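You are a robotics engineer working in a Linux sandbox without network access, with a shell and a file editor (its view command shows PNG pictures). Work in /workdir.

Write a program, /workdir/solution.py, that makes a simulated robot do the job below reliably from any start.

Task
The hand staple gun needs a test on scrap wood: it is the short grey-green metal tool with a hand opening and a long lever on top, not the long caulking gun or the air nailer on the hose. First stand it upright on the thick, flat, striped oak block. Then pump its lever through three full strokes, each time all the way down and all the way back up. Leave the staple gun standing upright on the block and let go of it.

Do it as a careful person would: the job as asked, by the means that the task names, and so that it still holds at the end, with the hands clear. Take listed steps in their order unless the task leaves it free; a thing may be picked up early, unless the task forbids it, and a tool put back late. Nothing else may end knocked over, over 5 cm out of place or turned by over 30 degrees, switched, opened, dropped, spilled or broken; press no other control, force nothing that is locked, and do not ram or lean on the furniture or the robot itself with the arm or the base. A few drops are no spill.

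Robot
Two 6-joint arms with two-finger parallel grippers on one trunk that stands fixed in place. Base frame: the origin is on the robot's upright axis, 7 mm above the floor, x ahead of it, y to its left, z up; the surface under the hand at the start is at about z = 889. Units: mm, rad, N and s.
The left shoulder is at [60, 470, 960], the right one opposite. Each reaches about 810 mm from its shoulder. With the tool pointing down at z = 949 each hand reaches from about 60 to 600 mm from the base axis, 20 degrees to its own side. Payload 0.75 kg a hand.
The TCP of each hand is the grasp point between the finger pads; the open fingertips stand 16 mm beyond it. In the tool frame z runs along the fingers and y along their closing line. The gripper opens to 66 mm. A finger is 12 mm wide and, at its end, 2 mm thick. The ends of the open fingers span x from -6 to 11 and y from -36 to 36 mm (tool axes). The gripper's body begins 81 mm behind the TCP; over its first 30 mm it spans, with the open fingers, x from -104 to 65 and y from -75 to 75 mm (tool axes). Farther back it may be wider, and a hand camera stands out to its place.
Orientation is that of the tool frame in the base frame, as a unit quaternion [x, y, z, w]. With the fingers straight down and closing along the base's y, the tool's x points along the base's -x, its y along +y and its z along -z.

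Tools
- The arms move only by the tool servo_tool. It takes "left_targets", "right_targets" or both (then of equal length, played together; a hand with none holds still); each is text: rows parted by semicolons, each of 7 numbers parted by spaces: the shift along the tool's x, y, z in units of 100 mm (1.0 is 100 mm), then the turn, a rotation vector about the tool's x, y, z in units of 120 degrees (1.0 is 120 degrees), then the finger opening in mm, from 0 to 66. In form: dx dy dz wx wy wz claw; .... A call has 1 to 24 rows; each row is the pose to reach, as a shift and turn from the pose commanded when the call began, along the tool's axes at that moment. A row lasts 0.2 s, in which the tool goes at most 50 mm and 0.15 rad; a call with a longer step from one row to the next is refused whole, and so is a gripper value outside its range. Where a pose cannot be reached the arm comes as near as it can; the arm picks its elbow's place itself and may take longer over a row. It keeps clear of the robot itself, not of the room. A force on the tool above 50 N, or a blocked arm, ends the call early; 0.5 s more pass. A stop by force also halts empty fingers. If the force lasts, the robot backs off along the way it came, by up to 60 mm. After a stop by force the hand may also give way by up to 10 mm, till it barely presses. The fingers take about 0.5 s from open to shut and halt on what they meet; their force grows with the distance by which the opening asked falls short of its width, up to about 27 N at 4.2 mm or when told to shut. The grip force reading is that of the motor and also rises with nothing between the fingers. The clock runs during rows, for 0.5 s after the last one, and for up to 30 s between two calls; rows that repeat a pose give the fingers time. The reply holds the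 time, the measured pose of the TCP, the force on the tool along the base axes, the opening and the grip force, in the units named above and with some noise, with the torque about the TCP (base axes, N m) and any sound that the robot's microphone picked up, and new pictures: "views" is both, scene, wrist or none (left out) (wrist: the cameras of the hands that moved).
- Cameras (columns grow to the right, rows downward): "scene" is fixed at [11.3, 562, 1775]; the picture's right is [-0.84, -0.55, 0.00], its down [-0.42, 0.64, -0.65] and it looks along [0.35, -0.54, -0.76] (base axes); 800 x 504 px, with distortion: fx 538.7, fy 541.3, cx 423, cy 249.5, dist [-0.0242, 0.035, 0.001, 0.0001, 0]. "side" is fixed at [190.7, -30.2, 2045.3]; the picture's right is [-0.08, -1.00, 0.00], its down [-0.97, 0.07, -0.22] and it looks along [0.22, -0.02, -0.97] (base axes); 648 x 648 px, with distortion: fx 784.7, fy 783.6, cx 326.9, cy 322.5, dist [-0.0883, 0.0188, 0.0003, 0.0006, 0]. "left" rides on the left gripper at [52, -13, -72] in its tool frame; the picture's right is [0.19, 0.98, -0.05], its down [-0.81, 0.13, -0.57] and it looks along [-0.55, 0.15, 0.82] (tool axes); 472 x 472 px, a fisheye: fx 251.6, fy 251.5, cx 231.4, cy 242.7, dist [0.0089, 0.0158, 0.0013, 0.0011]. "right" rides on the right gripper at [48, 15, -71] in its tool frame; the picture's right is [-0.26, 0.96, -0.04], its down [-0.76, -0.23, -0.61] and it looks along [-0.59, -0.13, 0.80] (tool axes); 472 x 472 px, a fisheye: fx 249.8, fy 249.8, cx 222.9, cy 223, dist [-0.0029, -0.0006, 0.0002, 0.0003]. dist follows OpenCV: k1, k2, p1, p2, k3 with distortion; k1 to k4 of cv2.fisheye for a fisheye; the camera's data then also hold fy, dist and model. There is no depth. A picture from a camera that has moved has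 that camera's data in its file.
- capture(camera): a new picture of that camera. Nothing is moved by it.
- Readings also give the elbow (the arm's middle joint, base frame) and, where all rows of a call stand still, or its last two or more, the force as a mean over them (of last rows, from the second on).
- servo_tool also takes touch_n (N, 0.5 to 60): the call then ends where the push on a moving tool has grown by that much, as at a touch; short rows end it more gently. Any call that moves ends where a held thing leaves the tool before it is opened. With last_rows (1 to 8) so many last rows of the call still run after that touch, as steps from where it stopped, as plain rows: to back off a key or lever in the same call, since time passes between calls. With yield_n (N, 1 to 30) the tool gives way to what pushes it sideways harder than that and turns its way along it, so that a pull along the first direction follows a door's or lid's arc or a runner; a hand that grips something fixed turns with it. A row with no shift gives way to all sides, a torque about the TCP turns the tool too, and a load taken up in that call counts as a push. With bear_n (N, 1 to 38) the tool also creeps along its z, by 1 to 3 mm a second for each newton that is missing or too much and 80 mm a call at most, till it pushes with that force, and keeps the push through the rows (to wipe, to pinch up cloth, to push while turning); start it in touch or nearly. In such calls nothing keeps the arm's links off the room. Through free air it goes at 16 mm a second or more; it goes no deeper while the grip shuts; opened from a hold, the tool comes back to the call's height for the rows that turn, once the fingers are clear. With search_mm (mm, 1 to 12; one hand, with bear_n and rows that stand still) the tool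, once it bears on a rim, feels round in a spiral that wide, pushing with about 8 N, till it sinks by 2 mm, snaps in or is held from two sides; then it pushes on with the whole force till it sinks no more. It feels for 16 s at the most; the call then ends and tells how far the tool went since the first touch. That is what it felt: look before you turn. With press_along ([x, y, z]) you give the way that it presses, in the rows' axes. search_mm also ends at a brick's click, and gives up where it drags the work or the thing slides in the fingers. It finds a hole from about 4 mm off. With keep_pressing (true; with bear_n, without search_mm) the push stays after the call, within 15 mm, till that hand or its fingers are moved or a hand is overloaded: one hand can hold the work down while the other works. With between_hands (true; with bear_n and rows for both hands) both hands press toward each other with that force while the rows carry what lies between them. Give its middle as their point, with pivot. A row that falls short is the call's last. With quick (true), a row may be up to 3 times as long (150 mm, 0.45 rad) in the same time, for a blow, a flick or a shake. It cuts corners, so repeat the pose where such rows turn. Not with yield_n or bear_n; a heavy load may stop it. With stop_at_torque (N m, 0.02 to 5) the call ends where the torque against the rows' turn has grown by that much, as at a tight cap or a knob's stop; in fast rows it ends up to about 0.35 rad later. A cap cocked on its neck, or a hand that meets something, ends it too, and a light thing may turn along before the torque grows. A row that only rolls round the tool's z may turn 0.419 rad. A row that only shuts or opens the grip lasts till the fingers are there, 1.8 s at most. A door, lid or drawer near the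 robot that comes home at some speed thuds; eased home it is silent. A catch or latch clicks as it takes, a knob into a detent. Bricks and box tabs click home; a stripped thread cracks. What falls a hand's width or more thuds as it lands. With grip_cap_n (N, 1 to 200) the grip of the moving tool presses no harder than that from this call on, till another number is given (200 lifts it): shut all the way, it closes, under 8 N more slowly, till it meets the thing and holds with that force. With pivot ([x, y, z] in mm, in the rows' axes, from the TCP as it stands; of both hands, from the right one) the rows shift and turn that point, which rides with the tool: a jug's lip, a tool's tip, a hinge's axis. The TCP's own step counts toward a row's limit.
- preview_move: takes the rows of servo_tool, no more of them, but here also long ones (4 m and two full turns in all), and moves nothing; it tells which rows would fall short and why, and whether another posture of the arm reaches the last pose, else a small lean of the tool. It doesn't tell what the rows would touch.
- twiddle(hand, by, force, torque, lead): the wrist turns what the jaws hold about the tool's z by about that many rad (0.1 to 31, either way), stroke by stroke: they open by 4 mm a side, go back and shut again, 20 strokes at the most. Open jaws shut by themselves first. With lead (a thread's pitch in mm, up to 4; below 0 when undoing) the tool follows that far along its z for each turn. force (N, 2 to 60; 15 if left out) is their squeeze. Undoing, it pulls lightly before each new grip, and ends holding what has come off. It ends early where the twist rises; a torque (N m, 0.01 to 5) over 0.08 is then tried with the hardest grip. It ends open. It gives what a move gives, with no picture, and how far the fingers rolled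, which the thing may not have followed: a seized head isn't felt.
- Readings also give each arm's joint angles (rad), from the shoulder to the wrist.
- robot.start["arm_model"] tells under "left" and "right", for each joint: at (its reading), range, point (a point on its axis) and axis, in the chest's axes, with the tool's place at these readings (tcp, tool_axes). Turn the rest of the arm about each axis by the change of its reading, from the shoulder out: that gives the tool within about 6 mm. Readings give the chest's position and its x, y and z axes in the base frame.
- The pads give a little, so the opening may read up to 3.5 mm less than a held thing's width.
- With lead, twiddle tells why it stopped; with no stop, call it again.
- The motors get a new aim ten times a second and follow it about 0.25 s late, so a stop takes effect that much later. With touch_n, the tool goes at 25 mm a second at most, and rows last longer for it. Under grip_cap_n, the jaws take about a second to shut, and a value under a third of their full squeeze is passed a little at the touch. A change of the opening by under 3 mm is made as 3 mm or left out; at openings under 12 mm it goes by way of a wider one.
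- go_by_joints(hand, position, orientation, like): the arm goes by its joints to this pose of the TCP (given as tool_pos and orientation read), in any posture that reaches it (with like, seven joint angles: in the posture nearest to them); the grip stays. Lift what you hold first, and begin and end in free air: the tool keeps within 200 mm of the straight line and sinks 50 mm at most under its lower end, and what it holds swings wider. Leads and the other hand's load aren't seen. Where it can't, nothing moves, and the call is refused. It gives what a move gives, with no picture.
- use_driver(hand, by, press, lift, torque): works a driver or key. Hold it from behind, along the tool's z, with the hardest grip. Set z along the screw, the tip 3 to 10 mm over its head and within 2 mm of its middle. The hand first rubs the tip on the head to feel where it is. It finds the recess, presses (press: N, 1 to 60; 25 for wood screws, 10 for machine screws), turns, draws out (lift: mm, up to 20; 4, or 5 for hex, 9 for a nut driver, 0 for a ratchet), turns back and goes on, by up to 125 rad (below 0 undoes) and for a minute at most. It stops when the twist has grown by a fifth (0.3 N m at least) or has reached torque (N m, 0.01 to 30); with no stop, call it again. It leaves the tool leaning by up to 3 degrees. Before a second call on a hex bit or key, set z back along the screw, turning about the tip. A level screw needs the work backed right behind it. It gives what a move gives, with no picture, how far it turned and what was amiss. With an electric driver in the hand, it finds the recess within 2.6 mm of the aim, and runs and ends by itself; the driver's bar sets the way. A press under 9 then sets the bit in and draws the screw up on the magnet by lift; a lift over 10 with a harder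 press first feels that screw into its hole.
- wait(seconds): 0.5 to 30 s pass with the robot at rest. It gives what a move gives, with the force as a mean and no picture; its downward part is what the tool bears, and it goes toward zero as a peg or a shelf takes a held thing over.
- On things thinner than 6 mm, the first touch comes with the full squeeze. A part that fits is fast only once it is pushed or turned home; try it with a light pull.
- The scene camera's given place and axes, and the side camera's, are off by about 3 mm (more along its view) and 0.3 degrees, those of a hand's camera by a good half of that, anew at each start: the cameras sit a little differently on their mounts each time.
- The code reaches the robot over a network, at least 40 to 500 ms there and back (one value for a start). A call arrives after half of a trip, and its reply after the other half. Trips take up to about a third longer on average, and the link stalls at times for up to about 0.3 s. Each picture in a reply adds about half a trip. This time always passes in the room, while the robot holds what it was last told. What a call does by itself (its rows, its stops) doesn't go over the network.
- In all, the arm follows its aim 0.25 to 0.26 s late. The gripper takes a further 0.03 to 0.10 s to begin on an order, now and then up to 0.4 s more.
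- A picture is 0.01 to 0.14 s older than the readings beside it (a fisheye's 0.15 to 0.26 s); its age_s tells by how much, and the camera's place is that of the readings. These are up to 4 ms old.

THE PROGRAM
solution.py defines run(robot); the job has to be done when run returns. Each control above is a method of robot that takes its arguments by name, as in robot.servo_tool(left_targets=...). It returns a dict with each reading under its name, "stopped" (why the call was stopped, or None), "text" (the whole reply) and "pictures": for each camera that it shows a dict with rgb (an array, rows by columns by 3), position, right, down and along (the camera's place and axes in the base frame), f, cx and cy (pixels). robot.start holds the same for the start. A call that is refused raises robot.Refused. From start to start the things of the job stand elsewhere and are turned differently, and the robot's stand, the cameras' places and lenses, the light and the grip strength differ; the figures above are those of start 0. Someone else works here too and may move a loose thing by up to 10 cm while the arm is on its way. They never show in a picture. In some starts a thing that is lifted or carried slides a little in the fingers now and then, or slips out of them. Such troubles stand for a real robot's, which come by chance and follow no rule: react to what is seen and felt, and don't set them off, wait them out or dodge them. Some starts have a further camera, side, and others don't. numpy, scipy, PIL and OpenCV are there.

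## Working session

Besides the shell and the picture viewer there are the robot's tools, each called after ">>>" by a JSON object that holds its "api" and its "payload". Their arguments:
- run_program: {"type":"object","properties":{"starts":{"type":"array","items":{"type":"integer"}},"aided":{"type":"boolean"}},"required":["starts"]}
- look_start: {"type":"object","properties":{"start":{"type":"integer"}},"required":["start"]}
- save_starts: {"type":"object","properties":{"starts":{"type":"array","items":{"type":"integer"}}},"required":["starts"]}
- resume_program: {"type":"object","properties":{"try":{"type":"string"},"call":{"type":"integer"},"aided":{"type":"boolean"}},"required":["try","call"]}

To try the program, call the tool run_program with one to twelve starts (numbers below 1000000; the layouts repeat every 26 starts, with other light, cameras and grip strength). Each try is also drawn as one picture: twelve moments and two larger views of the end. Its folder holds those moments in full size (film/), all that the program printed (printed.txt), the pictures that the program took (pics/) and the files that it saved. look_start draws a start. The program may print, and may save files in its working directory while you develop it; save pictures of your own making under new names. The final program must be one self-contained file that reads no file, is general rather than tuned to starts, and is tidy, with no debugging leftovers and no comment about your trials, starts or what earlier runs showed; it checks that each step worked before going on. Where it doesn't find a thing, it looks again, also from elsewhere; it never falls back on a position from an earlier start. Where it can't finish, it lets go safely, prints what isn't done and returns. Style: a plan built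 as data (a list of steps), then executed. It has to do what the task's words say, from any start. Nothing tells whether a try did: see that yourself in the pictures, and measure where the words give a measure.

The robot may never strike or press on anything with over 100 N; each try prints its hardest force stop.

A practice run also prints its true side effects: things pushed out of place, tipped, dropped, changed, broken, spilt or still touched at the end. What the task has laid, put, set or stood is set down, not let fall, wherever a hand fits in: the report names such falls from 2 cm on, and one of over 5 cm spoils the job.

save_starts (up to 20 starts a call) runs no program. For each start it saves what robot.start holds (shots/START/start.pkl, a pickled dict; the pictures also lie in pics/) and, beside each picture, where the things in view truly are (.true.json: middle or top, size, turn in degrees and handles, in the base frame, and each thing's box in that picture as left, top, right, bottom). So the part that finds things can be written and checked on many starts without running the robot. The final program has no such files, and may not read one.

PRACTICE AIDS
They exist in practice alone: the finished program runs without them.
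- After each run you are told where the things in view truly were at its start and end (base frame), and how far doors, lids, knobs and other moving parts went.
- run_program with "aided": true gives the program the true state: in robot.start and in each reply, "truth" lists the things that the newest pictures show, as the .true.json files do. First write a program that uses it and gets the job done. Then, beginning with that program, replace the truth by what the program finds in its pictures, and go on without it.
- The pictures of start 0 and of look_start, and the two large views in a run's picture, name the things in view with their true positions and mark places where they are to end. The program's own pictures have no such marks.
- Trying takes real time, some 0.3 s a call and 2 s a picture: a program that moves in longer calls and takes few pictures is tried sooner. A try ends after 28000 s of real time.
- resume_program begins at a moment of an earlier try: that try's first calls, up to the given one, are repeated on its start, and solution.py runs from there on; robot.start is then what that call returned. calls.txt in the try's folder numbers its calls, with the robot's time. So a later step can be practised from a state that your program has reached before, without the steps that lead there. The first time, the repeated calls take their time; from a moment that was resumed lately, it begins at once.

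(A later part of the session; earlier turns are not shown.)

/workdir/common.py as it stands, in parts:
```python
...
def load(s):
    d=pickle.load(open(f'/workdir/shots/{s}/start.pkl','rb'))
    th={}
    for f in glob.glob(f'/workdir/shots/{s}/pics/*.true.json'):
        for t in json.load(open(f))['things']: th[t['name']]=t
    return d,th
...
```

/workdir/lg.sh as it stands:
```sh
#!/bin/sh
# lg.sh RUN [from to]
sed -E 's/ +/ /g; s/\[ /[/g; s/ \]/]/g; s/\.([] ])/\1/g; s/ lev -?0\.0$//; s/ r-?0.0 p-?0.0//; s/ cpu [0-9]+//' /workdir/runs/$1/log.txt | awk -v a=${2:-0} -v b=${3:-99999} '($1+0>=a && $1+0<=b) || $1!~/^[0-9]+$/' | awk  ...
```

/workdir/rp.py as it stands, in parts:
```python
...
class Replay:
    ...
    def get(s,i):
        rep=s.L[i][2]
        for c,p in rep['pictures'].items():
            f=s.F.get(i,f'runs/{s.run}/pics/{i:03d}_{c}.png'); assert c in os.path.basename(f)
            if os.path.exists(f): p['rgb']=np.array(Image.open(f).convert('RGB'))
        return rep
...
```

```bash
cd /workdir && sed -n 30,66p src/d_plan.py; ./lg.sh 022_start127 100 200 | cut -c1-220
```

```text
    def size(self):
        return self.gun.size

    @property
    def bench_top(self):
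        return self.block.pose[2, 3]

    @property
    def block_top(self):
        return self.bench_top + BLOCK_HEIGHT * self.size

    def beyond_block(self, poses):
        points = place(inverse(self.block.pose) @ poses, FOOTPRINT * self.size)
        return (np.abs(points[..., :2]) - BLOCK_HALF * self.size).max(-1)

    def block_margin(self, poses):
        return -self.beyond_block(poses).max(-1)

    def block_gap(self, poses):
        return self.beyond_block(poses).min(-1)

    def brink_margin(self, poses):
        return place(inverse(self.brink), poses[..., :3, 3])[..., 0]

    def middle_margin(self, poses):
        middle = place(inverse(self.block.pose), poses[..., :3, 3])
        return (BLOCK_HALF * self.size - np.abs(middle[..., :2])).min(-1)

    def off_block_edge(self, poses):
        """How far the gun is from touching the block's side or from tipping over its edge."""
        return np.maximum(self.middle_margin(poses) - 20, self.block_gap(poses))

    def along_brink(self, poses):
        return place(inverse(self.brink) @ poses, FOOTPRINT * self.size)[..., 1]

    def straying(self, poses):
        """How far the gun is outside the stretch of bench between its present place and the block."""
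104 look [473.4 -4.1 921.9] y-168.3 r-0.2 p0.2 err [1.2 -0.4 -3.5] -1.3 sup sc0.90/77 si0.76/27 le0.75/21 ri0.78/78 blk 0.95 lv0 skew [-4.5 3.1 -0.8 5.1 0.6 -1.7] | T [472 -4 985] y-167.0 t0
105 mv r z1040.2 e-1,4,-6 d174 L24 F0,0,-5 g24 | T [485 -60 977] y174.0 t1
110 look [486.2 -60.7 914.5] y173.2 r0.2 p-0.6 err [1.9 -0.6 -2.9] 0.2 sup sc0.88/68 si0.64/17 le0.72/12 ri0.81/73 blk 0.94 lv0 skew [-3.4 3.7 -3.1 5.1 0.1 -1.6] | T [485 -60 977] y173.0 t1
111 mv r z1041.4 e-3,4,-7 d170 L22 F-23,-6,-16 g24 | T [494 -136 976] y150.0 t2
116 look [495.7 -139.6 912.5] y149.7 r1.5 p-0.4 err [1.9 -1.5 -3.9] -0.3 sup sc0.85/44 si0.71/23 le0.60/6 ri0.78/74 blk 0.96 lv0 skew [-1.6 2.2 -5.4 4.8 -0.7 -1.4] | T [495 -137 976] y150.0 t2
117 mv r z1044.2 e1,4,-7 d165 L20 F8,1,-3 g24 | T [503 -214 978] y127.0 t2
122 look [503.5 -217.4 913.7] y127.4 r1.9 p0.5 err [1.8 -1.8 -4.7] 0.4 sup sc0.76/45 si0.62/19 le0.37/3 ri0.82/70 blk 0.95 lv0 skew [-0.8 0.9 -7.1 4.3 -1.7 -1.3] 
122 STEP lower [506.6 -211 1024.4 -55.1]
123 mv r z1032.9 e1,4,-1 d171 L14 F7,2,1 g24 
124 mv r z1030.8 e1,3,3 d173 L10 F19,6,8 g24 
125 mv r z1030.9 e0,3,9 d176 L4 F20,8,15 g24 
125 STEP slide [512 -213.4 900.1 124.3]
130 look [505.7 -218 899.6] y126.8 r0.9 p1.3 err [2.5 -2.3 -18.8] -0.2 sup sc0.71/36 si0.59/16 le0.26/1 ri0.83/68 blk 0.96 lv0 skew [-1.2 1 -7.4 4.4 -1.6 -1.4] 
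130 STEP slide [512 -213.4 900.1 124.3]
135 look [506.2 -218.2 899.3] y126.7 r0.7 p1.8 err [2.8 -2.2 -19.1] -0.3 sup sc0.69/36 si0.59/16 le0.27/1 ri0.81/70 blk 0.96 lv0 skew [-1.2 0.9 -7.3 4.4 -1.6 -1.4] 
135 STEP let_go
136 mv r z1021.4 d178 L7 F-2,0,1 g66 
141 look [505.6 -218 900.1] y127.0 err [2.6 -4 -18.3] 0.0 sup sc0.77/48 si0.60/19 le0.47/4 ri0.82/71 blk 0.95 lv0 skew [-0.7 -0.1 -7.6 4.7 -1.4 -1.3] 
142 mv r z1106.5 e4,0,-5 d129 L23 F-8,-2,-8 g66 | T [503 -215 964] y127.0 t0
147 look [505.2 -217.8 900.1] y127.0 err [2.2 -2.8 -4.3] -0.0 sup sc0.77/48 si0.61/15 le0.49/4 ri0.84/91 blk 0.95 lv0 skew [-2.3 2 -6.5 3.7 -2.5 -0.7] 
147 STEP reach_lever
148 mv r z1115.1 e-2,1,1 d211 L20 F23,0,10 g66 
153 look [505.5 -217.3 900.1] y127.1 err [2.5 -2.3 -4.3] 0.1 sup sc0.77/47 si0.77/43 le0.50/4 ri0.78/74 blk 0.95 lv0 skew [-0.6 0.5 2.3 4.4 -1.1 -3.2] 
154 mv r z1117.3 d211 L21 F21,0,8 g0 
155 mv r z1097.0 e-1,-1,0 d211 L6 F-13,0,-4 g0 
160 look [505.4 -217.3 900.1] y127.1 err [2.4 -2.3 -4.3] 0.1 sup sc0.75/44 si0.77/44 le0.47/4 ri0.79/72 blk 0.95 lv0 skew [-0.8 1.1 0.6 4.5 -1.4 -3.2] 
160 STEP press_down
161 mv r z1083.0 e2,-1,1 d216 L7 F8,0,8 g0 
161 STEP bear_down
162 mv r z1074.0 e1,-2,1 d222 L6 F20,0,14 g0 | T [503 -215 964] y127.0 t0 lev 2.0
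163 mv r z1069.0 e1,-2,5 d225 L1 F20,0,16 g0 | T [503 -215 964] y127.0 t0 lev 4.2
164 mv r z1064.1 e-1,-2,5 d229 L-3 F17,-2,17 g0 | T [502 -216 964] y127.0 t1 lev 6.6
165 mv r z1061.3 e-1,-2,7 d231 L-10 F12,-3,17 g0 
166 mv r z1057.4 e0,0,6 d231 L-16 F7,-2,18 g0 
167 mv r z1051.6 e0,0,4 d232 L-20 F7,-4,22 g0 
168 mv r z1044.4 e0,0,3 d235 L-23 F6,-4,25 g0 
169 mv r z1039.7 e0,1,5 d236 L-28 F4,-4,26 g0 
170 mv r z1034.5 e0,1,5 d238 L-33 F3,-3,29 g0 
171 mv r z1029.2 e1,1,5 d240 L-38 F0,-2,29 g0 
172 mv r z1027.8 d241 L-40 F0,-2,31 g0 
173 mv r z1025.4 d242 L-40 F1,-1,32 g0 
174 mv r z1025.2 d242 L-43 F7,-1,37 g0 
175 mv r z1025.4 d242 L-46 F17,-1,43 g0 
180 look [505.3 -215.4 900.1] y127.0 err [3.3 0.6 -4.3] -0.0 sup sc0.51/34 si0.49/43 le0.46/4 ri0.88/45 blk 0.95 lv24 skew [1.1 -0.3 -3.6 4.8 -2.1 -3.3] 
180 STEP let_up
181 mv r z1074.7 d218 L0 F-17,-1,-5 g0 | T [501 -215 964] y127.0 t1
182 mv r z1096.4 e0,-2,-3 d205 L8 F-22,0,-13 g0 | T [502 -214 964] y127.0 t0
187 look [503.6 -216.1 900.1] y127.1 err [1.6 -2.1 -4.3] 0.1 sup sc0.75/43 si0.79/44 le0.48/5 ri0.82/67 blk 0.95 lv0 skew [-0.8 0.8 0.2 4.5 -1.4 -3] 
187 STEP press_down
188 mv r z1083.4 e-1,0,1 d218 L21 F23,0,9 g0 
188 STEP bear_down
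189 mv r z1077.3 e-1,0,4 d224 L17 F23,0,10 g0 
190 mv r z1075.8 e-1,0,9 d227 L9 F15,1,10 g0 | T [502 -214 964] y127.0 t0 lev 0.8
191 mv r z1075.1 e-2,0,9 d227 L0 F-7,0,1 g0 | T [501 -215 964] y127.0 t1 lev 1.2
192 mv r z1071.1 e-1,-1,6 d226 L-5 F-1,0,8 g0 | T [502 -214 964] y127.0 t0 lev 3.1
193 mv r z1065.7 e0,-1,5 d228 L-10 F5,0,18 g0 | T [502 -214 964] y127.0 t0 lev 5.6
194 mv r z1059.2 e0,-1,4 d230 L-14 F5,0,18 g0 
195 mv r z1052.8 e1,0,4 d232 L-17 F-9,-1,11 g0 
196 mv r z1045.3 e1,0,3 d235 L-20 F10,-2,24 g0 
197 mv r z1038.2 e0,0,3 d238 L-23 F10,-1,27 g0 
198 mv r z1035.2 e1,1,7 d239 L-30 F4,-1,28 g0 
199 mv r z1030.9 e0,0,6 d240 L-35 F1,-1,30 g0 
200 mv r z1028.5 d241 L-36 F2,-1,30 g0 
```

```bash
cd /workdir && ls runs/022_start127 && cat runs/022_start127/printed.txt | cut -c1-400 | head; python - <<'E'
import pickle
L=pickle.load(open('runs/022_start127/rec.pkl','rb'))
for i in list(range(120,145,3))+list(range(160,184)):
    n,k,r=L[i]
    print(i,n,[(t['name'],t.get('now')) for t in r.get('truth',[]) if 'staple' in t['name']])
E
cat chk.py
```

```text
calls.txt
film
film.png
log.txt
pics
printed.txt
rec.pkl
solution.py
240 right 1 (right 50 N (the readings are f
120 capture [('staple gun', None), ('staple gun lever', -0.0)]
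123 servo_tool []
126 wait []
129 capture []
132 capture []
135 capture []
138 capture []
141 capture []
144 capture [('staple gun', None), ('staple gun lever', -0.0)]
160 capture [('staple gun', None), ('staple gun lever', -0.0)]
161 servo_tool [('staple gun', None), ('staple gun lever', -0.0)]
162 servo_tool [('staple gun', None), ('staple gun lever', 2.0)]
163 servo_tool [('staple gun', None), ('staple gun lever', 4.2)]
164 servo_tool [('staple gun', None), ('staple gun lever', 6.6)]
165 servo_tool []
166 servo_tool []
167 servo_tool []
168 servo_tool []
169 servo_tool []
170 servo_tool []
171 servo_tool []
172 servo_tool []
173 servo_tool []
174 servo_tool []
175 servo_tool []
176 wait []
177 capture []
178 capture []
179 capture []
180 capture []
181 servo_tool [('staple gun', None), ('staple gun lever', 0.0)]
182 servo_tool [('staple gun', None), ('staple gun lever', -0.0)]
183 wait [('staple gun', None), ('staple gun lever', -0.0)]
from dev import *
import re
for pat in sys.argv[1:]:
  for d in sorted(glob.glob('runs/'+pat),key=lambda d:(d[:8],int(d.split('start')[1]))):
    L=pickle.load(open(d+'/rec.pkl','rb')); T={}; peaks=[]; cur=0; tilt=0; hi=0; Fm=0; moved=[]; last={}
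    for i,(n,k,rep) in enumerate(L):
        for t in rep.get('truth',[]):
            o=T.get(t['name'])
            if o and t['name'] in ('staple gun','oak worktop offcut','plywood shelf','shelf cradle','nozzle cap','caulking gun','brad nailer') and length(np.subtract(o['centre'],t['centre']))>6 and (t['name']!='staple gun' or min(last['left_opening'],last['right_opening'],rep.get('left_opening',66),rep.get('right_opening',66))>60): moved.append((i,t['name'][:12],round(length(np.subtract(o['centre'],t['centre'])))))
            T[t['name']]=t
        if 'left_opening' in rep: last=rep
        if 'staple gun lever' not in T: continue
        a=T['staple gun lever']['now']; g=T['staple gun']
        if a>20 and n!='capture': Fm=max(Fm,*[length(rep[s+'_wrist_force']) for s in SIDES])
        cur=max(cur,a)
        if a<0.3:
            if cur>4: peaks.append(cur)
            cur=0
        tilt=max(tilt,g.get('tilt',0))
        if 'oak worktop offcut' in T: hi=max(hi,g['foot_top_z'][0]-T['oak worktop offcut']['foot_top_z'][0])
    if not T: print(d,'no truth'); continue
    b=T['oak worktop offcut']; G=standing(*g['centre'][:2],0,g['yaw']*DEG); B=standing(*b['centre'][:2],0,b['yaw']*DEG)
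    m=(np.array(b['size'][:2])/2-np.abs(place(inverse(B)@G,FOOTPRINT*g['size'][0]/175)[:,:2])).min()
    log=open(d+'/log.txt').read()
    print(d[5:],'t%d'%last['time_s'],'peaks',peaks,'F%d'%Fm,'margin %d'%m,'tilt end %d max %d'%(g.get('tilt',0),tilt),'hi %d'%hi,'takes',log.count('STEP take'),'surveys',log.count('STEP get_clear'),'side' if 'side' in L[0][2]['pictures'] else '',moved or '')
```

```bash
cd /workdir && cat rp.py; ./lg.sh 022_start124 70 125 | cut -c1-220
```

```text
# replay a recorded run offline with the current sources: R=replay(run,upto) -> job
from dev import *
from PIL import Image
class Done(BaseException): pass
class Replay:
    class Refused(Exception): pass
    def __init__(s,run,upto):
        s.run=run; s.L=pickle.load(open(f'runs/{run}/rec.pkl','rb')); s.i=0; s.upto=upto; s.F=dict(zip([i for i,l in enumerate(s.L) if l[0]=='capture'],[f for f in sorted(glob.glob(f'runs/{run}/pics/*.png'),key=lambda f:int(os.path.basename(f).split('_')[0])) if '/000_' not in f])); s.start=s.get(0)
    def get(s,i):
        rep=s.L[i][2]
        for c,p in rep['pictures'].items():
            f=s.F.get(i,f'runs/{s.run}/pics/{i:03d}_{c}.png'); assert c in os.path.basename(f)
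            if os.path.exists(f): p['rgb']=np.array(Image.open(f).convert('RGB'))
        return rep
    def __getattr__(s,n):
        def f(**k):
            if s.i>=min(s.upto,len(s.L)-1): raise Done
            if n=='wait':
                while s.L[s.i+1][0]!=n: s.i+=1
            if s.L[s.i+1][0]!=n: return next(l[2] for l in s.L[s.i::-1] if l[0]!='capture')
            s.i+=1; return s.get(s.i)
        return f
    def truth(s,name='staple gun'):
        for _,_,rep in s.L[s.i::-1]:
            for t in rep.get('truth',[]):
                if t['name']==name: return t
JOB=[]
_ji=Job.__init__
def _init(s,r): _ji(s,r); JOB.append(s)
Job.__init__=_init
def replay(run_,upto):
    r=Replay(run_,upto)
    try: run(r)
    except Done: pass
    return JOB[-1],r
def crop(v,things,K=3,R=70,c=None):
    u,w=v.project(things[0].middle if c is None else c).astype(int); im=draw(v,things,K); im=cv2.copyMakeBorder(im,*[R*K]*4,cv2.BORDER_CONSTANT)
    return im[w*K:(w+2*R)*K,u*K:(u+2*R)*K]
def show(j,name='v/a.png'):
    th=[j.room.gun,j.room.block,*j.room.clutter]; ims=[]
    for n,v in j.rig.last_views.items():
        own=j.hand is not None and n==j.hand.side
        ims.append(cv2.resize(draw(v,th,2),(840,840),interpolation=cv2.INTER_AREA) if own else cv2.resize(crop(v,th,3),(280,280),interpolation=cv2.INTER_AREA))
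    big=[i for i in ims if len(i)>300]; small=np.vstack([i for i in ims if len(i)<300])
    H=max(len(small),840 if big else 0)
    cv2.imwrite(name,np.hstack([np.pad(i,((0,H-len(i)),(0,0),(0,0))) for i in big+[small]]))
if __name__=='__main__':
    j,r=replay(sys.argv[1],int(sys.argv[2])); show(j); print(j.room.gun.pose,j.room.gun.size,j.room.gun.stretch,r.truth())
70 look [441.2 -57.3 1044.1] y104.7 r0.2 p-3.6 err [0.4 -4.9 2.1] -0.3 sup sc0.71/31 si0.88/34 le0.71/56 ri0.82/40 blk 0.93 lv0 skew [1.8 9.8 -0.1 -2 2.5 -1.6] | T [442 -56 1103] y105.0 t2
71 mv l z1186.3 e-1,3,-3 d152 L30 F-31,-2,-18 g27 | T [422 -129 1108] y110.0 t3
76 look [421 -131.8 1048.7] y110.9 r-0.1 p-4.0 err [0.4 -5.8 2.7] 0.9 sup sc0.66/33 si0.83/33 le0.62/53 ri0.82/69 blk 0.93 lv0 skew [0.6 9.4 -1.1 -1.6 3.2 -0.9] | T [422 -130 1107] y110.0 t4
76 STEP lower [414.5 -125.1 1156.7 -72.7]
77 mv l z1173.3 e0,2,-2 d156 L27 F22,1,9 g27 | T [425 -136 1095] y110.0 t0
78 mv l z1173.0 e0,2,7 d157 L18 F21,3,11 g27 | T [425 -137 1095] y111.0 t0
79 mv l z1172.9 e0,2,13 d160 L12 F24,3,12 g27 | T [425 -136 1095] y111.0 t0
79 STEP slide [422 -141.9 1035.2 109.6]
84 look [425.1 -141.2 1036.6] y111.3 r-0.0 p-0.7 err [0.3 -5.9 2.7] 0.3 sup sc0.65/33 si0.87/32 le0.65/54 ri0.80/69 blk 0.92 lv0 skew [1.7 7.4 -1.3 -1.5 3.1 -1] 
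84 STEP slide [422 -141.9 1035.2 109.6]
89 look [425 -141.2 1036.6] y111.2 r-0.0 p-0.6 err [0.3 -5.9 2.7] 0.2 sup sc0.69/33 si0.86/32 le0.63/54 ri0.80/69 blk 0.92 lv0 skew [1.7 7.4 -1.3 -1.5 3 -1.1] 
89 STEP let_go
90 mv l z1159.6 d161 L14 F8,0,3 g66 
95 look [425.8 -141.6 1035.2] y110.6 err [0.8 -5.6 1.3] -0.4 sup sc0.70/39 si0.84/34 le0.71/81 ri0.78/74 blk 0.96 lv0 skew [2.7 2.9 -3.2 -1.5 3.4 0.3] 
96 !! SETBACK in drive the left arm did not get there: out of reach
96 mv l z1355.9 e1,-1,-27 d73 L0 F-7,-4,6 g66 
97 !! SETBACK in drive the left arm did not get there: out of reach
97 mv l z1358.7 e-1,1,-36 d72 L0 F-2,-1,2 g66 
98 !! SETBACK in drive the left arm did not get there: out of reach
98 mv l z1365.4 e-3,0,-29 d71 L0 F-5,-4,5 g66 
99 !! SETBACK in drive the left arm did not get there: out of reach
99 mv l z1369.6 e-2,0,-25 d70 L0 F1,1,0 g66 
99 STEP get_clear
100 !! SETBACK in drive the left arm did not get there: out of reach
100 mv l z1369.6 e0,0,-25 d70 L0 F2,2,-2 g66 
101 !! SETBACK in drive the left arm did not get there: out of reach
101 mv l z1374.4 e-2,0,-20 d70 L0 F-8,-5,6 g66 
102 !! SETBACK in drive the left arm did not get there: out of reach
102 mv l z1379.6 e-3,1,-15 d69 L0 F-9,-6,8 g66 
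103 !! SETBACK in drive the left arm did not get there: out of reach
103 mv l z1381.4 e-1,0,-13 d69 L0 F-10,-6,9 g66 
103 STEP get_clear
104 !! SETBACK in drive the left arm did not get there: out of reach
104 mv l z1381.4 e0,0,-14 d69 L0 F-8,-5,8 g66 
105 !! SETBACK in drive the left arm did not get there: out of reach
105 mv l z1381.7 e0,0,-13 d68 L0 F-10,-5,9 g66 
106 !! SETBACK in drive the left arm did not get there: out of reach
106 mv l z1382.0 e1,0,-13 d68 L0 F-9,-5,10 g66 
107 !! SETBACK in drive the left arm did not get there: out of reach
107 mv l z1389.3 e-1,0,-6 d64 L0 F-9,-4,10 g66 
107 STEP get_clear
108 mv l z1401.4 e-7,0,7 d59 L0 F-6,-5,11 g66 
109 !! SETBACK in drive the left arm did not get there: out of reach
109 mv l z1448.5 e432,-157,148 d59 L0 F3,-1,-2 g66 
110 !! SETBACK in drive the left arm did not get there: out of reach
110 mv l z1484.0 e393,-145,184 d59 L0 F11,2,-13 g66 
111 !! SETBACK in drive the left arm did not get there: out of reach
111 mv l z1521.5 e352,-134,222 d59 L0 F11,2,-11 g66 
112 !! SETBACK in drive the left arm did not get there: out of reach
112 mv l z1621.3 e206,-107,321 d44 L0 F4,-1,-4 g66 
112 STEP get_clear
113 !! SETBACK in drive the left arm did not get there: out of reach
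113 mv l z1624.9 e202,-108,325 d45 L0 F4,0,-3 g66 
114 !! SETBACK in drive the left arm did not get there: out of reach
114 mv l z1630.5 e196,-108,330 d46 L0 F4,1,-3 g66 
115 !! SETBACK in drive the left arm did not get there: out of reach
115 mv l z1643.1 e180,-109,343 d49 L0 F3,1,-2 g66 
116 !! SETBACK in drive the left arm did not get there: out of reach
116 mv l z1648.4 e174,-110,348 d52 L0 F4,1,-2 g66 
116 STEP get_clear
117 !! SETBACK in drive the left arm did not get there: out of reach
117 mv l z1660.3 e159,-110,360 d55 L0 F11,1,-8 g66 
118 !! SETBACK in drive the left arm did not get there: out of reach
118 mv l z1663.2 e155,-111,363 d56 L0 F11,1,-7 g66 
119 !! SETBACK in drive the left arm did not get there: out of reach
119 mv l z1684.2 e111,-101,384 d60 L0 F12,-2,-5 g66 
120 !! SETBACK in drive the left arm did not get there: out of reach
120 mv l z1697.6 e83,-104,398 d60 L0 F0,0,-1 g66 
120 STEP get_clear
121 !! SETBACK in drive the left arm did not get there: out of reach
121 mv l z1709.1 e60,-113,409 d59 L0 F2,1,-1 g66 
122 !! SETBACK in drive the left arm did not get there: out of reach
122 mv l z1714.2 e34,-82,414 d60 L0 F-5,-2,1 g66 
123 !! SETBACK in drive the left arm did not get there: out of reach
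123 mv l z1720.8 e10,-64,421 d60 L0 F12,-2,-4 g66 
124 !! SETBACK in drive the left arm did not get there: out of reach
124 mv l z1727.3 e-6,-77,427 d59 L0 F0,1,0 g66 
```

```bash
cd /workdir && python - <<'E'
from rp import *
r=Replay('022_start127',200)
ims=[np.array(Image.open(r.F[c]).convert('RGB')) for c in (160,180,187)]
print([r.F[c] for c in (160,180,187)])
Image.fromarray(np.hstack(ims)).save('v/a.png')
E
```

```text
['runs/022_start127/pics/172_right.png', 'runs/022_start127/pics/193_right.png', 'runs/022_start127/pics/201_right.png']
```

View /workdir/v/a.png

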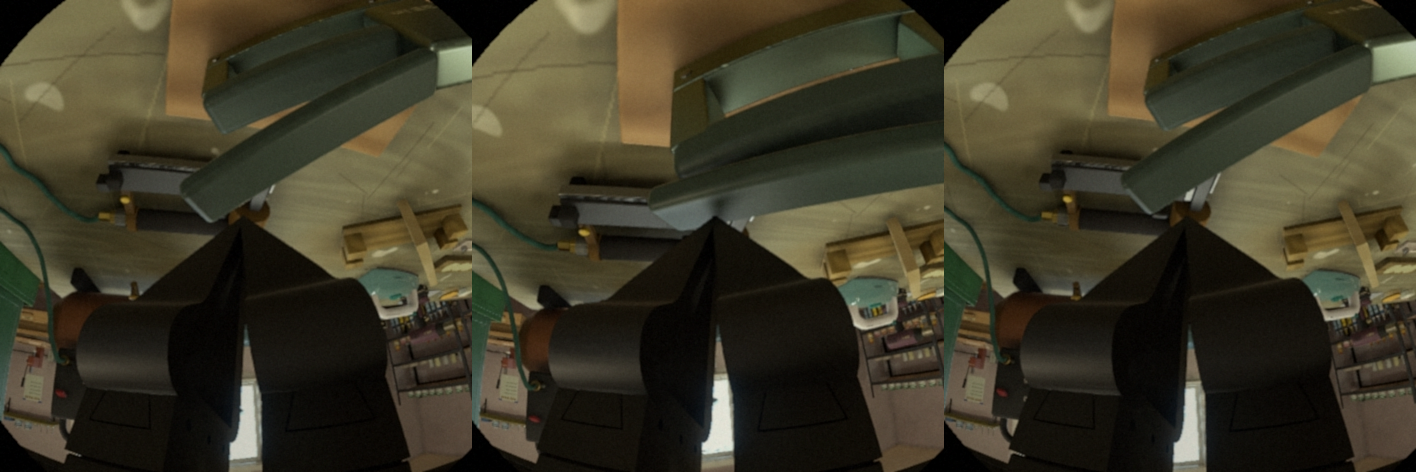

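```bash
cd /workdir && ./lg.sh 022_start126 0 62 | cut -c1-200
```

```text
0 STEP get_clear
1 mv l z1223.3 e-3,1,3 d251 L1 F9,1,14 g66 | T [653 114 928] y78.0 t0
2 mv r z1220.6 e1,-3,0 d251 L4 F7,1,12 g66 
6 mv l z1300.7 e-4,0,1 d227 L6 F-1,0,-8 g66 
8 mv r z1303.0 e-7,-7,3 d226 L4 F-1,-1,-8 g66 
12 look [653.5 109.4 869.2] y78.3 err [0.5 -4.6 1.6] 0.3 sup sc0.83/108 si0.80/36 le0.78/57 ri0.81/17 blk 0.96 lv0 skew 
12 STEP take L x67 p-34f [653.5 109.4 869.2 78.3]
13 mv l z1095.6 e0,1,-4 d130 L11 F-30,-4,-10 g66 
18 look [652.8 109.6 869.2] y78.0 err [-0.2 -4.4 1.6] 0.0 sup sc0.86/108 si0.80/37 le0.67/50 ri0.75/17 blk 0.95 lv0 skew [-2.9 7.4 17.1 -0 -0.6 -0.9] 
19 mv l z1007.6 e0,1,-3 d132 L11 F-33,-5,-7 g66 
24 look [652.7 110 869.2] y78.4 err [-0.3 -4 1.6] 0.4 sup sc0.85/100 si0.82/34 le0.59/83 ri0.77/17 blk 0.95 lv0 skew [-10.2 11.8 14.3 -1 -2.5 -0.6] 
25 mv l z968.6 e0,1,-2 d130 L10 F-29,-2,0 g66 | T [657 112 928] y77.0 t0
26 mv l z964.8 d129 L13 F24,4,9 g32 | T [688 104 930] y92.0 t17
26 STEP slide [461.1 -11 869.2 180]
31 look [702.2 104.7 871.4] y93.1 r-15.6 p0.9 err [-2.3 0.7 -0.5] 1.1 sup sc0.71/104 si0.58/33 le0.68/52 ri0.63/20 blk 0.95 lv0 skew [-5.8 6.4 11.3 -1.4 -1.7 -1] 
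32 mv l z962.8 e0,4,-1 d141 L37 F40,7,1 g32 | T [659 100 929] y104.0 t3
33 mv l z963.7 e0,5,0 d216 L33 F26,5,-1 g32 | T [619 80 929] y119.0 t3
34 mv l z965.7 e0,5,2 d240 L29 F23,2,-1 g32 | T [580 53 929] y136.0 t3
35 mv l z966.8 e-1,3,3 d241 L18 F-22,4,-6 g32 | T [545 29 929] y150.0 t2
35 STEP lower [481.3 54.6 961.7 144.5]
36 mv l z966.7 e-1,3,6 d241 L7 F7,0,6 g32 
37 mv l z966.5 e0,3,12 d241 L1 F6,0,11 g32 | T [546 28 929] y150.0 t2
42 look [542.8 25.2 868.9] y150.4 r-1.7 p-0.5 err [-3.6 -3.6 0.3] 0.4 sup sc0.81/40 si0.79/29 le0.59/45 ri0.82/49 blk 0.94 lv0 skew [-5.3 -0.2 5.1 0.3 1.8 -1.4] | T [546 27 929] y150.0 t2
43 mv l z960.4 e-1,0,-1 d231 L21 F-23,4,-8 g32 | T [500 11 928] y166.0 t0
44 mv l z961.4 e-1,-1,0 d204 L19 F-27,5,-9 g32 | T [461 -6 929] y179.0 t1
44 STEP lower [395.8 -11.9 958.9 177.5]
45 mv l z961.1 e-1,-1,6 d204 L7 F-2,0,3 g32 | T [461 -6 928] y179.0 t1
46 mv l z960.7 e1,0,11 d204 L1 F16,-5,12 g32 | T [463 -7 928] y179.0 t0
51 look [457 -9.6 868.6] y179.1 r0.0 p-0.8 err [-5.1 -2.5 1] 0.1 sup sc0.69/38 si0.76/30 le0.68/58 ri0.85/51 blk 0.94 lv0 skew [-5.8 2.2 4.9 1.1 1.8 0.6] 
51 STEP let_go
52 mv l z960.4 d204 L1 F-7,2,-3 g66 | T [463 -6 928] y179.0 t0
57 look [457.8 -9.2 869.2] y178.7 err [-5.2 -3.2 1.6] -0.3 sup sc0.68/50 si0.80/33 le0.84/74 ri0.84/48 blk 0.93 lv0 skew [-5.8 4.1 4.6 0.3 1.4 1.8] 
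58 mv l z1083.4 e0,-1,-2 d149 L8 F-30,7,-11 g66 
```

```bash
cd /workdir && python rp.py 022_start126 31 | tail -3 | cut -c1-300; python - <<'E'
import pickle
L=pickle.load(open('runs/022_start126/rec.pkl','rb'))
for i in (0,25,26,31,32,33):
    print(i,[(t['name'][:10],t['centre'],t['yaw'],t['size']) for t in L[i][2].get('truth',[]) if t['name'] in('plywood shelf','shelf cradle','staple gun')])
E
```

```text
 [  1.    -0.06  -0.02 106.17]
 [ -0.    -0.27   0.96 873.52]
 [  0.     0.     0.     1.  ]] 1.0460823550177591 [0.99 1.   1.  ] {'name': 'staple gun', 'centre': [688.0, 104.0, 930.0], 'size': [185.0, 32.0, 122.0], 'yaw': 92.0, 'tilt': 17, 'foot_top_z': [867.0, 993.0], 'handles': [[683.0, 85.0, 950.0]]}
0 [('staple gun', [653.0, 114.0, 928.0], 78.0, [185.0, 32.0, 122.0])]
25 [('staple gun', [657.0, 112.0, 928.0], 77.0, [185.0, 32.0, 122.0]), ('plywood sh', [796.0, 118.0, 928.0], -94.0, [338.0, 21.0, 98.0]), ('shelf crad', [796.0, 118.0, 897.0], -94.0, [296.0, 127.0, 60.0])]
26 [('staple gun', [688.0, 104.0, 930.0], 92.0, [185.0, 32.0, 122.0]), ('plywood sh', [796.0, 118.0, 928.0], -94.0, [338.0, 21.0, 98.0]), ('shelf crad', [796.0, 118.0, 897.0], -94.0, [296.0, 127.0, 60.0])]
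31 [('staple gun', [688.0, 104.0, 930.0], 92.0, [185.0, 32.0, 122.0]), ('plywood sh', [796.0, 118.0, 928.0], -94.0, [338.0, 21.0, 98.0]), ('shelf crad', [796.0, 118.0, 897.0], -94.0, [296.0, 127.0, 60.0])]
32 [('staple gun', [659.0, 100.0, 929.0], 104.0, [185.0, 32.0, 122.0]), ('plywood sh', [815.0, 119.0, 928.0], -88.0, [338.0, 21.0, 98.0]), ('shelf crad', [815.0, 119.0, 897.0], -88.0, [296.0, 127.0, 60.0])]
33 [('staple gun', [619.0, 80.0, 929.0], 119.0, [185.0, 32.0, 122.0]), ('plywood sh', [815.0, 119.0, 928.0], -88.0, [338.0, 21.0, 98.0]), ('shelf crad', [815.0, 119.0, 897.0], -88.0, [296.0, 127.0, 60.0])]
```

View /workdir/v/a.png

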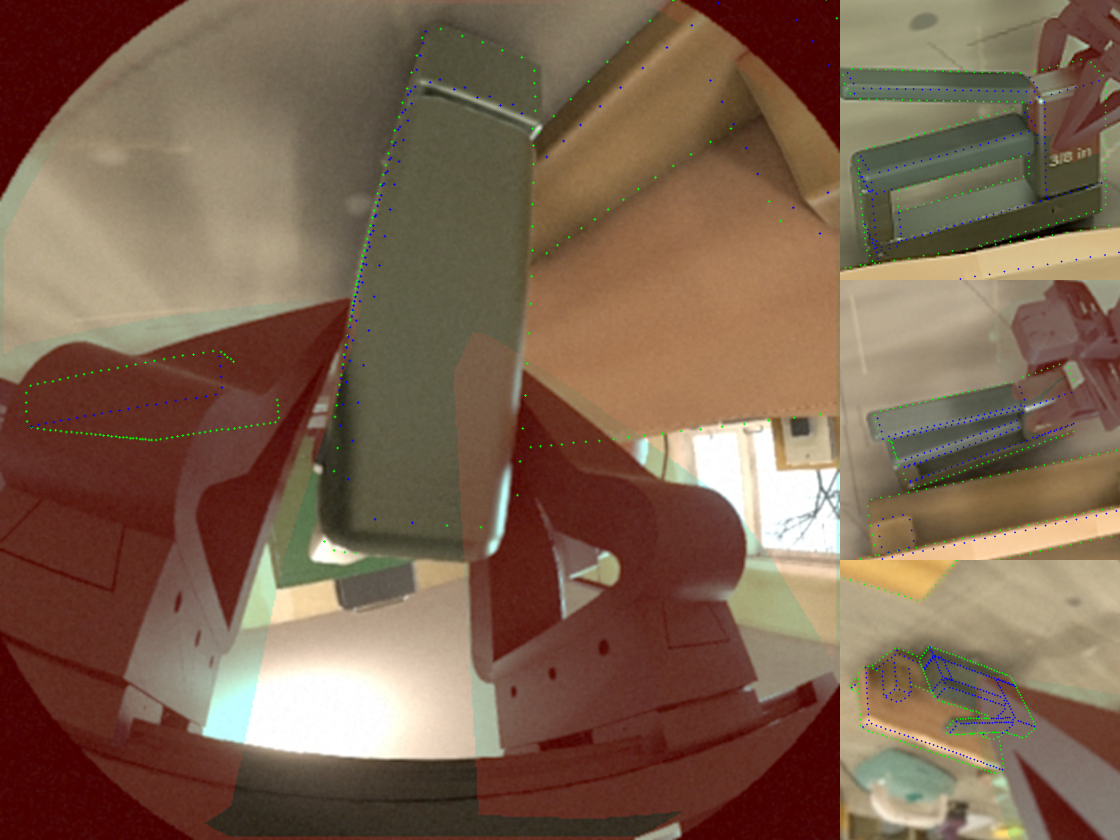

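```bash
cd /workdir && ./lg.sh 022_start129 10 125 | cut -c1-200 | grep -v "^[0-9]* mv . z1[23]"
```

```text
12 look [499.7 169.1 860.6] y-137.0 err [0.7 0.1 -3] -0.0 sup sc0.89/85 si0.87/55 le0.88/75 ri0.79/20 blk 0.96 lv0 skew | T [499 169 923] y-137.0 t0
12 STEP take L x8 p0 [499.7 169.1 860.6 -137]
14 mv l z1077.0 e-1,1,0 d157 L5 F-28,0,-14 g66 
19 look [499.6 168.3 860.6] y-137.3 err [0.6 -0.7 -3] -0.3 sup sc0.89/85 si0.86/50 le0.69/76 ri0.78/20 blk 0.94 lv0 skew [-1 -1.8 5.5 0.6 0.4 1.8] 
20 mv l z1021.1 e0,-1,0 d170 L2 F4,0,7 g66 
25 look [499.7 168.4 860.6] y-137.5 err [0.7 -0.6 -3] -0.5 sup sc0.89/72 si0.86/49 le0.84/83 ri0.78/20 blk 0.94 lv0 skew [1.6 -0.5 -1.9 -0.2 0.6 1.6] 
26 mv l z978.8 e0,1,-2 d190 L25 F33,0,5 g66 
27 mv l z978.5 d192 L25 F28,0,5 g23 | T [498 170 923] y-137.0 t1
27 STEP slide [438.7 85.7 860.6 -132]
32 look [500 168.7 862] y-137.2 r0.3 p0.4 err [1.5 -1.2 -1.6] -0.2 sup sc0.89/68 si0.87/45 le0.80/45 ri0.77/18 blk 0.95 lv0 skew [1.7 -0.5 -2.5 -0.3 0.4 1.7] 
33 mv l z979.6 e0,2,0 d186 L16 F-33,0,-11 g23 | T [467 126 925] y-135.0 t0
34 mv l z979.5 e1,2,0 d174 L17 F-10,0,-1 g23 | T [440 88 925] y-132.0 t0
34 STEP lower [434 80.8 977.8 47.6]
35 mv l z977.9 e1,2,4 d175 L10 F26,0,14 g23 | T [439 88 923] y-132.0 t0
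36 mv l z977.7 e1,2,10 d179 L5 F24,0,18 g22 
41 look [440.6 86.7 862.3] y-132.2 r-0.1 p0.1 err [1.5 -1.5 -1.3] -0.2 sup sc0.89/67 si0.86/46 le0.82/43 ri0.71/22 blk 0.96 lv0 skew [3.5 -0.8 -3.1 -0.2 1.3 1.9] 
41 STEP let_go
42 mv l z977.0 d179 L5 F-8,0,-3 g66 | T [452 75 923] y-127.0 t0
47 look [453.3 74 860.6] y-126.9 err [1.3 -1 -3] 0.1 sup sc0.90/66 si0.84/45 le0.69/75 ri0.78/21 blk 0.94 lv0 skew [2.8 0.3 -2.7 -0.2 1.5 2.1] 
48 mv l z976.1 e-1,-2,-1 d156 L7 F-32,0,-9 g66 
49 mv l z1079.7 e-1,0,-1 d156 L27 F34,0,14 g66 
54 look [453.2 73.6 860.6] y-126.9 err [1.2 -1.4 -3] 0.1 sup sc0.90/83 si0.87/47 le0.74/71 ri0.82/28 blk 0.95 lv0 skew [1.7 -1.6 -2.5 -0.3 0.7 1.3] 
54 STEP take R x4 p-40 [438.7 85.7 860.6 -132]
57 mv r z1069.5 e-1,-1,-1 d144 L9 F-26,0,-8 g66 
62 look [453.2 73.7 860.6] y-127.0 err [1.2 -1.3 -3] 0.0 sup sc0.88/79 si0.86/43 le0.84/69 ri0.89/92 blk 0.93 lv0 skew [-1.3 -5.9 4.7 1.6 -0.9 2.1] 
63 mv r z1020.9 e0,-1,-1 d153 L5 F-4,-1,2 g66 
68 look [453.2 74.1 860.6] y-127.1 err [1.2 -0.9 -3] -0.1 sup sc0.89/67 si0.88/45 le0.84/58 ri0.78/74 blk 0.92 lv0 skew [-1.5 -4.7 3.8 1.5 -0.7 2.2] 
69 mv r z982.8 e-1,-1,1 d171 L37 F33,0,2 g66 
70 mv r z983.1 d173 L36 F33,0,3 g24 
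70 STEP slide [458.7 5.7 860.6 -168]
75 look [453.4 74.2 860.9] y-126.9 r-0.1 p0.3 err [1.3 -1.1 -2.7] 0.1 sup sc0.90/69 si0.85/40 le0.83/54 ri0.70/52 blk 0.94 lv0 skew [-0.4 -4.2 4.7 1.1 -0.7 1.9] 
75 !! SETBACK in slide there is no clear way for the staple gun
75 STEP get_clear
75 STEP set_down
76 mv r z984.7 e26,-8,1 d174 L21 F13,-2,1 g24 | T [409 101 923] y-127.0 t1
76 STEP lower [387.1 78.3 984 52.7]
77 mv r z984.1 e26,-7,5 d177 L17 F23,0,5 g24 | T [408 101 923] y-127.0 t1
78 mv r z984.3 e25,-7,12 d180 L10 F27,-2,9 g24 | T [407 100 923] y-127.0 t0
78 STEP slide [389 81.8 860.6 -126.9]
83 look [408 99.9 859.9] y-127.0 r0.3 p0.3 err [0.6 -0.1 -3.7] 0.0 sup sc0.90/67 si0.86/42 le0.79/56 ri0.79/53 blk 0.94 lv0 skew [-1.6 -3.1 3.6 0.2 -0.5 2] 
83 !! SETBACK in slide there is no clear way for the staple gun
83 STEP let_go
84 mv r z983.0 d180 L11 F-10,0,-3 g66 
89 look [407.9 99.6 860.6] y-127.2 err [0.9 -0.4 -3] -0.2 sup sc0.90/67 si0.85/37 le0.76/58 ri0.78/73 blk 0.93 lv0 skew [-1.2 -2.6 3.1 0.7 -0.6 1.7] 
90 mv r z1068.3 e-1,0,-3 d143 L10 F-29,0,-10 g66 
104 look [408.3 99.1 860.6] y-126.6 err [1.3 -0.9 -3] 0.4 sup sc0.90/82 si0.83/54 le0.81/69 ri0.82/32 blk 0.96 lv0 skew 
104 STEP take R x3 p-48 [408.3 99.1 860.6 -126.6]
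106 mv r z1076.3 e-1,-1,-3 d174 L11 F-24,0,-6 g66 
111 look [408.1 99.1 860.6] y-127.1 err [1.1 -0.9 -3] -0.1 sup sc0.89/82 si0.87/40 le0.81/69 ri0.84/91 blk 0.94 lv0 skew [-2.2 -7.2 4 1.4 -1.1 1.8] 
112 mv r z1021.8 e-1,-2,-1 d183 L4 F0,0,4 g66 
117 look [408.1 99.3 860.6] y-127.2 err [1.1 -0.7 -3] -0.2 sup sc0.90/66 si0.88/45 le0.82/59 ri0.83/74 blk 0.93 lv0 skew [-2.5 -6 2.8 1.2 -0.9 1.8] 
118 mv r z982.5 e-2,-2,0 d195 L4 F2,0,6 g66 
119 mv r z982.0 d195 L4 F0,0,6 g24 | T [408 100 923] y-127.0 t1
119 STEP slide [449.3 5.2 860.6 -168]
124 look [408 99.4 860.8] y-127.0 r-0.6 p0.2 err [0.4 -1.1 -2.8] 0.0 sup sc0.91/65 si0.88/34 le0.80/55 ri0.79/59 blk 0.95 lv0 skew [-1.1 -5.1 4.2 0.6 -0.7 1.6] | T [408 100 923] y-127.0 t0
125 mv r z986.0 e0,2,1 d204 L35 F26,2,-2 g24 | T [419 71 923] y-140.0 t1
```

```bash
cd /workdir && ./lg.sh 022_start123 | awk '/STEP reach_lever/{p=1} p' | head -48 | cut -c1-170; cat t_plan.py
```

```text
153 STEP reach_lever
154 mv r z1034.4 e0,0,-6 d149 L10 F0,0,1 g66 
155 mv r z1040.5 e0,0,1 d270 L11 F17,1,5 g66 
160 look [442.6 -234.6 841.7] y38.5 err [-2.4 -0.6 -1.6] 0.5 sup sc0.82/68 si0.53/17 le0.81/46 ri0.74/71 blk 0.95 lv0 skew [-1.3 -0.8 2.3 -0.6 1 0.6] 
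161 mv r z1039.4 d271 L12 F12,0,1 g0 
162 mv r z1025.3 e0,1,1 d275 L0 F4,0,6 g0 
167 look [442.6 -234.4 841.7] y38.5 err [-2.4 -0.4 -1.6] 0.5 sup sc0.82/71 si0.49/16 le0.81/46 ri0.79/31 blk 0.95 lv0 skew [-0.3 -0.2 2.7 -0.8 1.3 0.4] 
167 STEP press_down
168 mv r z1010.2 e1,0,1 d280 L3 F6,0,10 g0 
168 STEP bear_down
169 mv r z1002.6 e0,0,2 d282 L1 F9,0,13 g0 | T [445 -234 898] y38.0 t0 lev 3.5
170 mv r z994.6 e0,0,2 d284 L0 F9,0,16 g0 | T [445 -234 898] y38.0 t0 lev 7.2
171 mv r z987.9 e0,0,3 d287 L-4 F9,0,18 g0 | T [445 -234 898] y38.0 t0 lev 10.4
172 mv r z982.2 e1,0,4 d288 L-8 F6,-1,22 g0 | T [445 -234 898] y38.0 t0 lev 13.0
173 mv r z977.8 e2,0,6 d289 L-14 F3,-1,24 g0 | T [445 -234 898] y38.0 t0 lev 15.1
174 mv r z971.9 e2,0,4 d290 L-18 F6,-1,28 g0 | T [445 -234 898] y38.0 t0 lev 17.9
175 mv r z965.8 e2,0,4 d291 L-22 F8,-1,32 g0 | T [445 -234 898] y38.0 t0 lev 20.8
176 mv r z963.8 e2,0,3 d292 L-25 F2,-1,29 g0 | T [445 -234 898] y38.0 t0 lev 21.8
177 mv r z962.7 d292 L-27 F7,-2,34 g0 | T [445 -234 898] y38.0 t0 lev 22.4
178 mv r z960.7 d292 L-28 F6,-2,36 g0 | T [445 -234 898] y38.0 t0 lev 23.5
179 mv r z959.5 d292 L-29 F6,-1,41 g0 | T [445 -234 898] y38.0 t0 lev 24.0
180 !! SETBACK in drive the right arm did not get there: stopped in row 1 (right hand): the force on the tool passed its limit at 50 N (the readings are f
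180 mv r z970.9 d292 L0 F-10,-2,14 g10 | T [445 -233 898] y38.0 t0 lev 18.4
180 STEP bear_down
181 mv r z969.8 e3,1,9 d291 L-9 F-13,0,16 g1 | T [445 -233 898] y38.0 t0 lev 19.0
182 mv r z966.1 e3,0,6 d291 L-15 F-8,0,25 g1 | T [445 -233 898] y38.0 t0 lev 20.7
183 mv r z961.6 e3,1,6 d291 L-21 F0,0,35 g1 | T [445 -233 898] y38.0 t0 lev 22.9
184 mv r z959.5 d292 L-21 F1,0,35 g1 | T [445 -233 898] y38.0 t0 lev 24.0
185 mv r z959.3 d292 L-24 F2,0,45 g1 
190 look [442.8 -234 841.7] y38.6 err [-3.2 -1 -1.6] 0.6 sup sc0.82/43 si0.52/16 le0.72/33 ri0.79/25 blk 0.95 lv24 skew [-0.9 -0.7 2.9 -0.7 1.5 0.5] | T [446 -233 898] y3
190 STEP let_up
191 mv r z996.6 d282 L5 F-12,0,4 g1 | T [446 -233 898] y38.0 t0 lev 6.3
192 mv r z1019.2 e2,1,-7 d276 L22 F-2,0,-8 g0 | T [445 -233 898] y38.0 t0
197 look [442.8 -233.9 841.7] y38.5 err [-2.2 -0.9 -1.6] 0.5 sup sc0.82/69 si0.51/15 le0.81/45 ri0.78/31 blk 0.95 lv0 skew [-0.2 -0.2 2.5 -0.8 1.3 0.4] 
197 STEP press_down
198 mv r z1009.5 e2,2,0 d280 L12 F14,0,9 g0 | T [445 -233 898] y38.0 t0 lev 0.1
198 STEP bear_down
199 mv r z1003.0 e-1,1,4 d283 L8 F13,1,12 g0 | T [445 -233 898] y38.0 t0 lev 3.3
200 mv r z997.4 e-1,1,4 d284 L4 F7,0,13 g0 | T [446 -234 898] y38.0 t0 lev 5.9
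201 mv r z994.1 e0,1,7 d285 L-2 F3,2,18 g0 | T [446 -234 898] y38.0 t0 lev 7.5
202 mv r z986.8 e0,1,3 d287 L-5 F0,2,20 g0 | T [446 -234 898] y38.0 t1 lev 10.8
203 mv r z979.3 e0,1,3 d289 L-7 F0,3,23 g0 | T [446 -234 898] y38.0 t0 lev 14.3
204 mv r z972.7 e1,0,3 d290 L-11 F0,5,27 g0 | T [446 -234 898] y38.0 t1 lev 17.4
205 mv r z967.3 e2,1,5 d291 L-15 F-5,4,28 g0 | T [446 -234 898] y38.0 t1 lev 20.0
206 mv r z961.6 e2,1,4 d292 L-20 F-1,4,34 g0 | T [446 -234 898] y38.0 t1 lev 22.8
207 mv r z959.7 d292 L-21 F-2,4,35 g0 | T [446 -234 898] y38.0 t1 lev 23.9
208 mv r z959.3 d292 L-23 F-3,4,42 g0 | T [446 -234 898] y38.0 t0 lev 24.0
209 !! SETBACK in drive the right arm did not get there: stopped in row 1 (right hand): the force on the tool passed its limit at 50 N (the readings are f
from dev import *
def getroom(s):
    d,th=load(s); w=pickle.load(open(f'v/w{s}.pkl','rb')); z=w['size']
    return Room(Thing(gun_shape(),'steel',w['gun'],z),Thing(BLOCK,'wood',w['block'],z),[Thing(BOARD if b else CRADLE,'wood',p,z) for b,p in w['cl']],w['brink']),[Arm(d,h) for h in SIDES]
def gname(g): return '%s%s x%d p%d%s'%(g.hand.side[0].upper(),'',g.pose[0,3],round(np.arcsin(g.pose[0,2])/DEG),'f' if g.pose[1,1]<0 else '')
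def one(s):
    room,hands=getroom(s%100)
    if s>=100:
        r=np.random.default_rng(s)
        while True:
            g=room.gun.moved([*r.uniform(-70,70,2),0,0,0,r.uniform(-3.14,3.14)])
            if room.block_gap(g.pose)>15 and room.clearance(g.pose,GUN_HULL*room.size)>15 and place(inverse(room.brink),g.to_room(FOOTPRINT))[:,0].min()>0: break
        room=replace(room,gun=g)
    t0=time.time(); im=np.full((300,470,3),255,np.uint8)
    px=lambda p:np.stack([(450-p[...,1])*.45,(950-p[...,0])*.45],-1).astype(np.int32)
    for t in [room.block,*room.clutter]:
        for u,v in px(t.to_room(t.shape.points)): cv2.circle(im,(int(u),int(v)),1,(0,0,200) if t.shape is BOARD else (60,130,180),-1)
    cv2.polylines(im,[px(place(room.brink,[[0,-500,0],[0,800,0]]))],0,(200,200,0))
    def dg(P,c,w=1):
        cv2.polylines(im,[px(place(P,FOOTPRINT[[0,1,-1,-2]]*room.size))],1,c,w)
        if w>1: cv2.circle(im,tuple(int(k) for k in px(place(P,[70,0,0]))),5,c,-1)
    o=f'{s}:'; here=room.gun.pose
    try:
        mv=Planner(room,hands).moves(); o+=f' {time.time()-t0:.0f}s'
        for g,S in mv:
            o+=f' | {gname(g)} l{np.arcsin(g.pose[2,1])/DEG:.0f} d{g.hand.leverage(S[0]@g.pose):.0f}'
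            for A,B in zip(S,S[1:]):
                if apart(A,B)<1: continue
                hop=B[2,3]>A[2,3]+20; c,R=(lift_route if hop else slide_route)(room,g,A,B); R=R@inverse(g.pose)
                o+=f' {"H" if hop else "s"}{apart(A,B):.0f}/c{c:.1f}/t{tilt_of(R).max()/DEG:.0f}'
                for Q in R[::2]: dg(Q,(160,160,255) if hop else (255,200,200) if g.hand.side=='left' else (180,230,180))
            here=S[-1]
        for g,S in mv: dg(S[-1],(255,0,0) if g.hand.side=='left' else (0,140,0),2)
        p=best_press(replace(room,gun=replace(room.gun,pose=here)),hands)
        o+=f' | m{room.block_margin(here):.0f} press {p.hand.side[0]} {p.pitch/DEG:.0f} {p.roll/DEG:.0f} c{p.cost(here[None],room)[0]:.1f}'
    except Setback as e: o+=' FAIL'
    dg(room.gun.pose,(0,0,0),2)
    return o,im
if __name__=='__main__':
    from multiprocessing import Pool
    ss=[int(x) for x in sys.argv[1:]] or list(range(26)); ims=[]
    for o,im in Pool(2).imap(one,ss): print(o,flush=True); ims.append(im)
    mont(ims,5,'v/a.png',0.8,ss)
```

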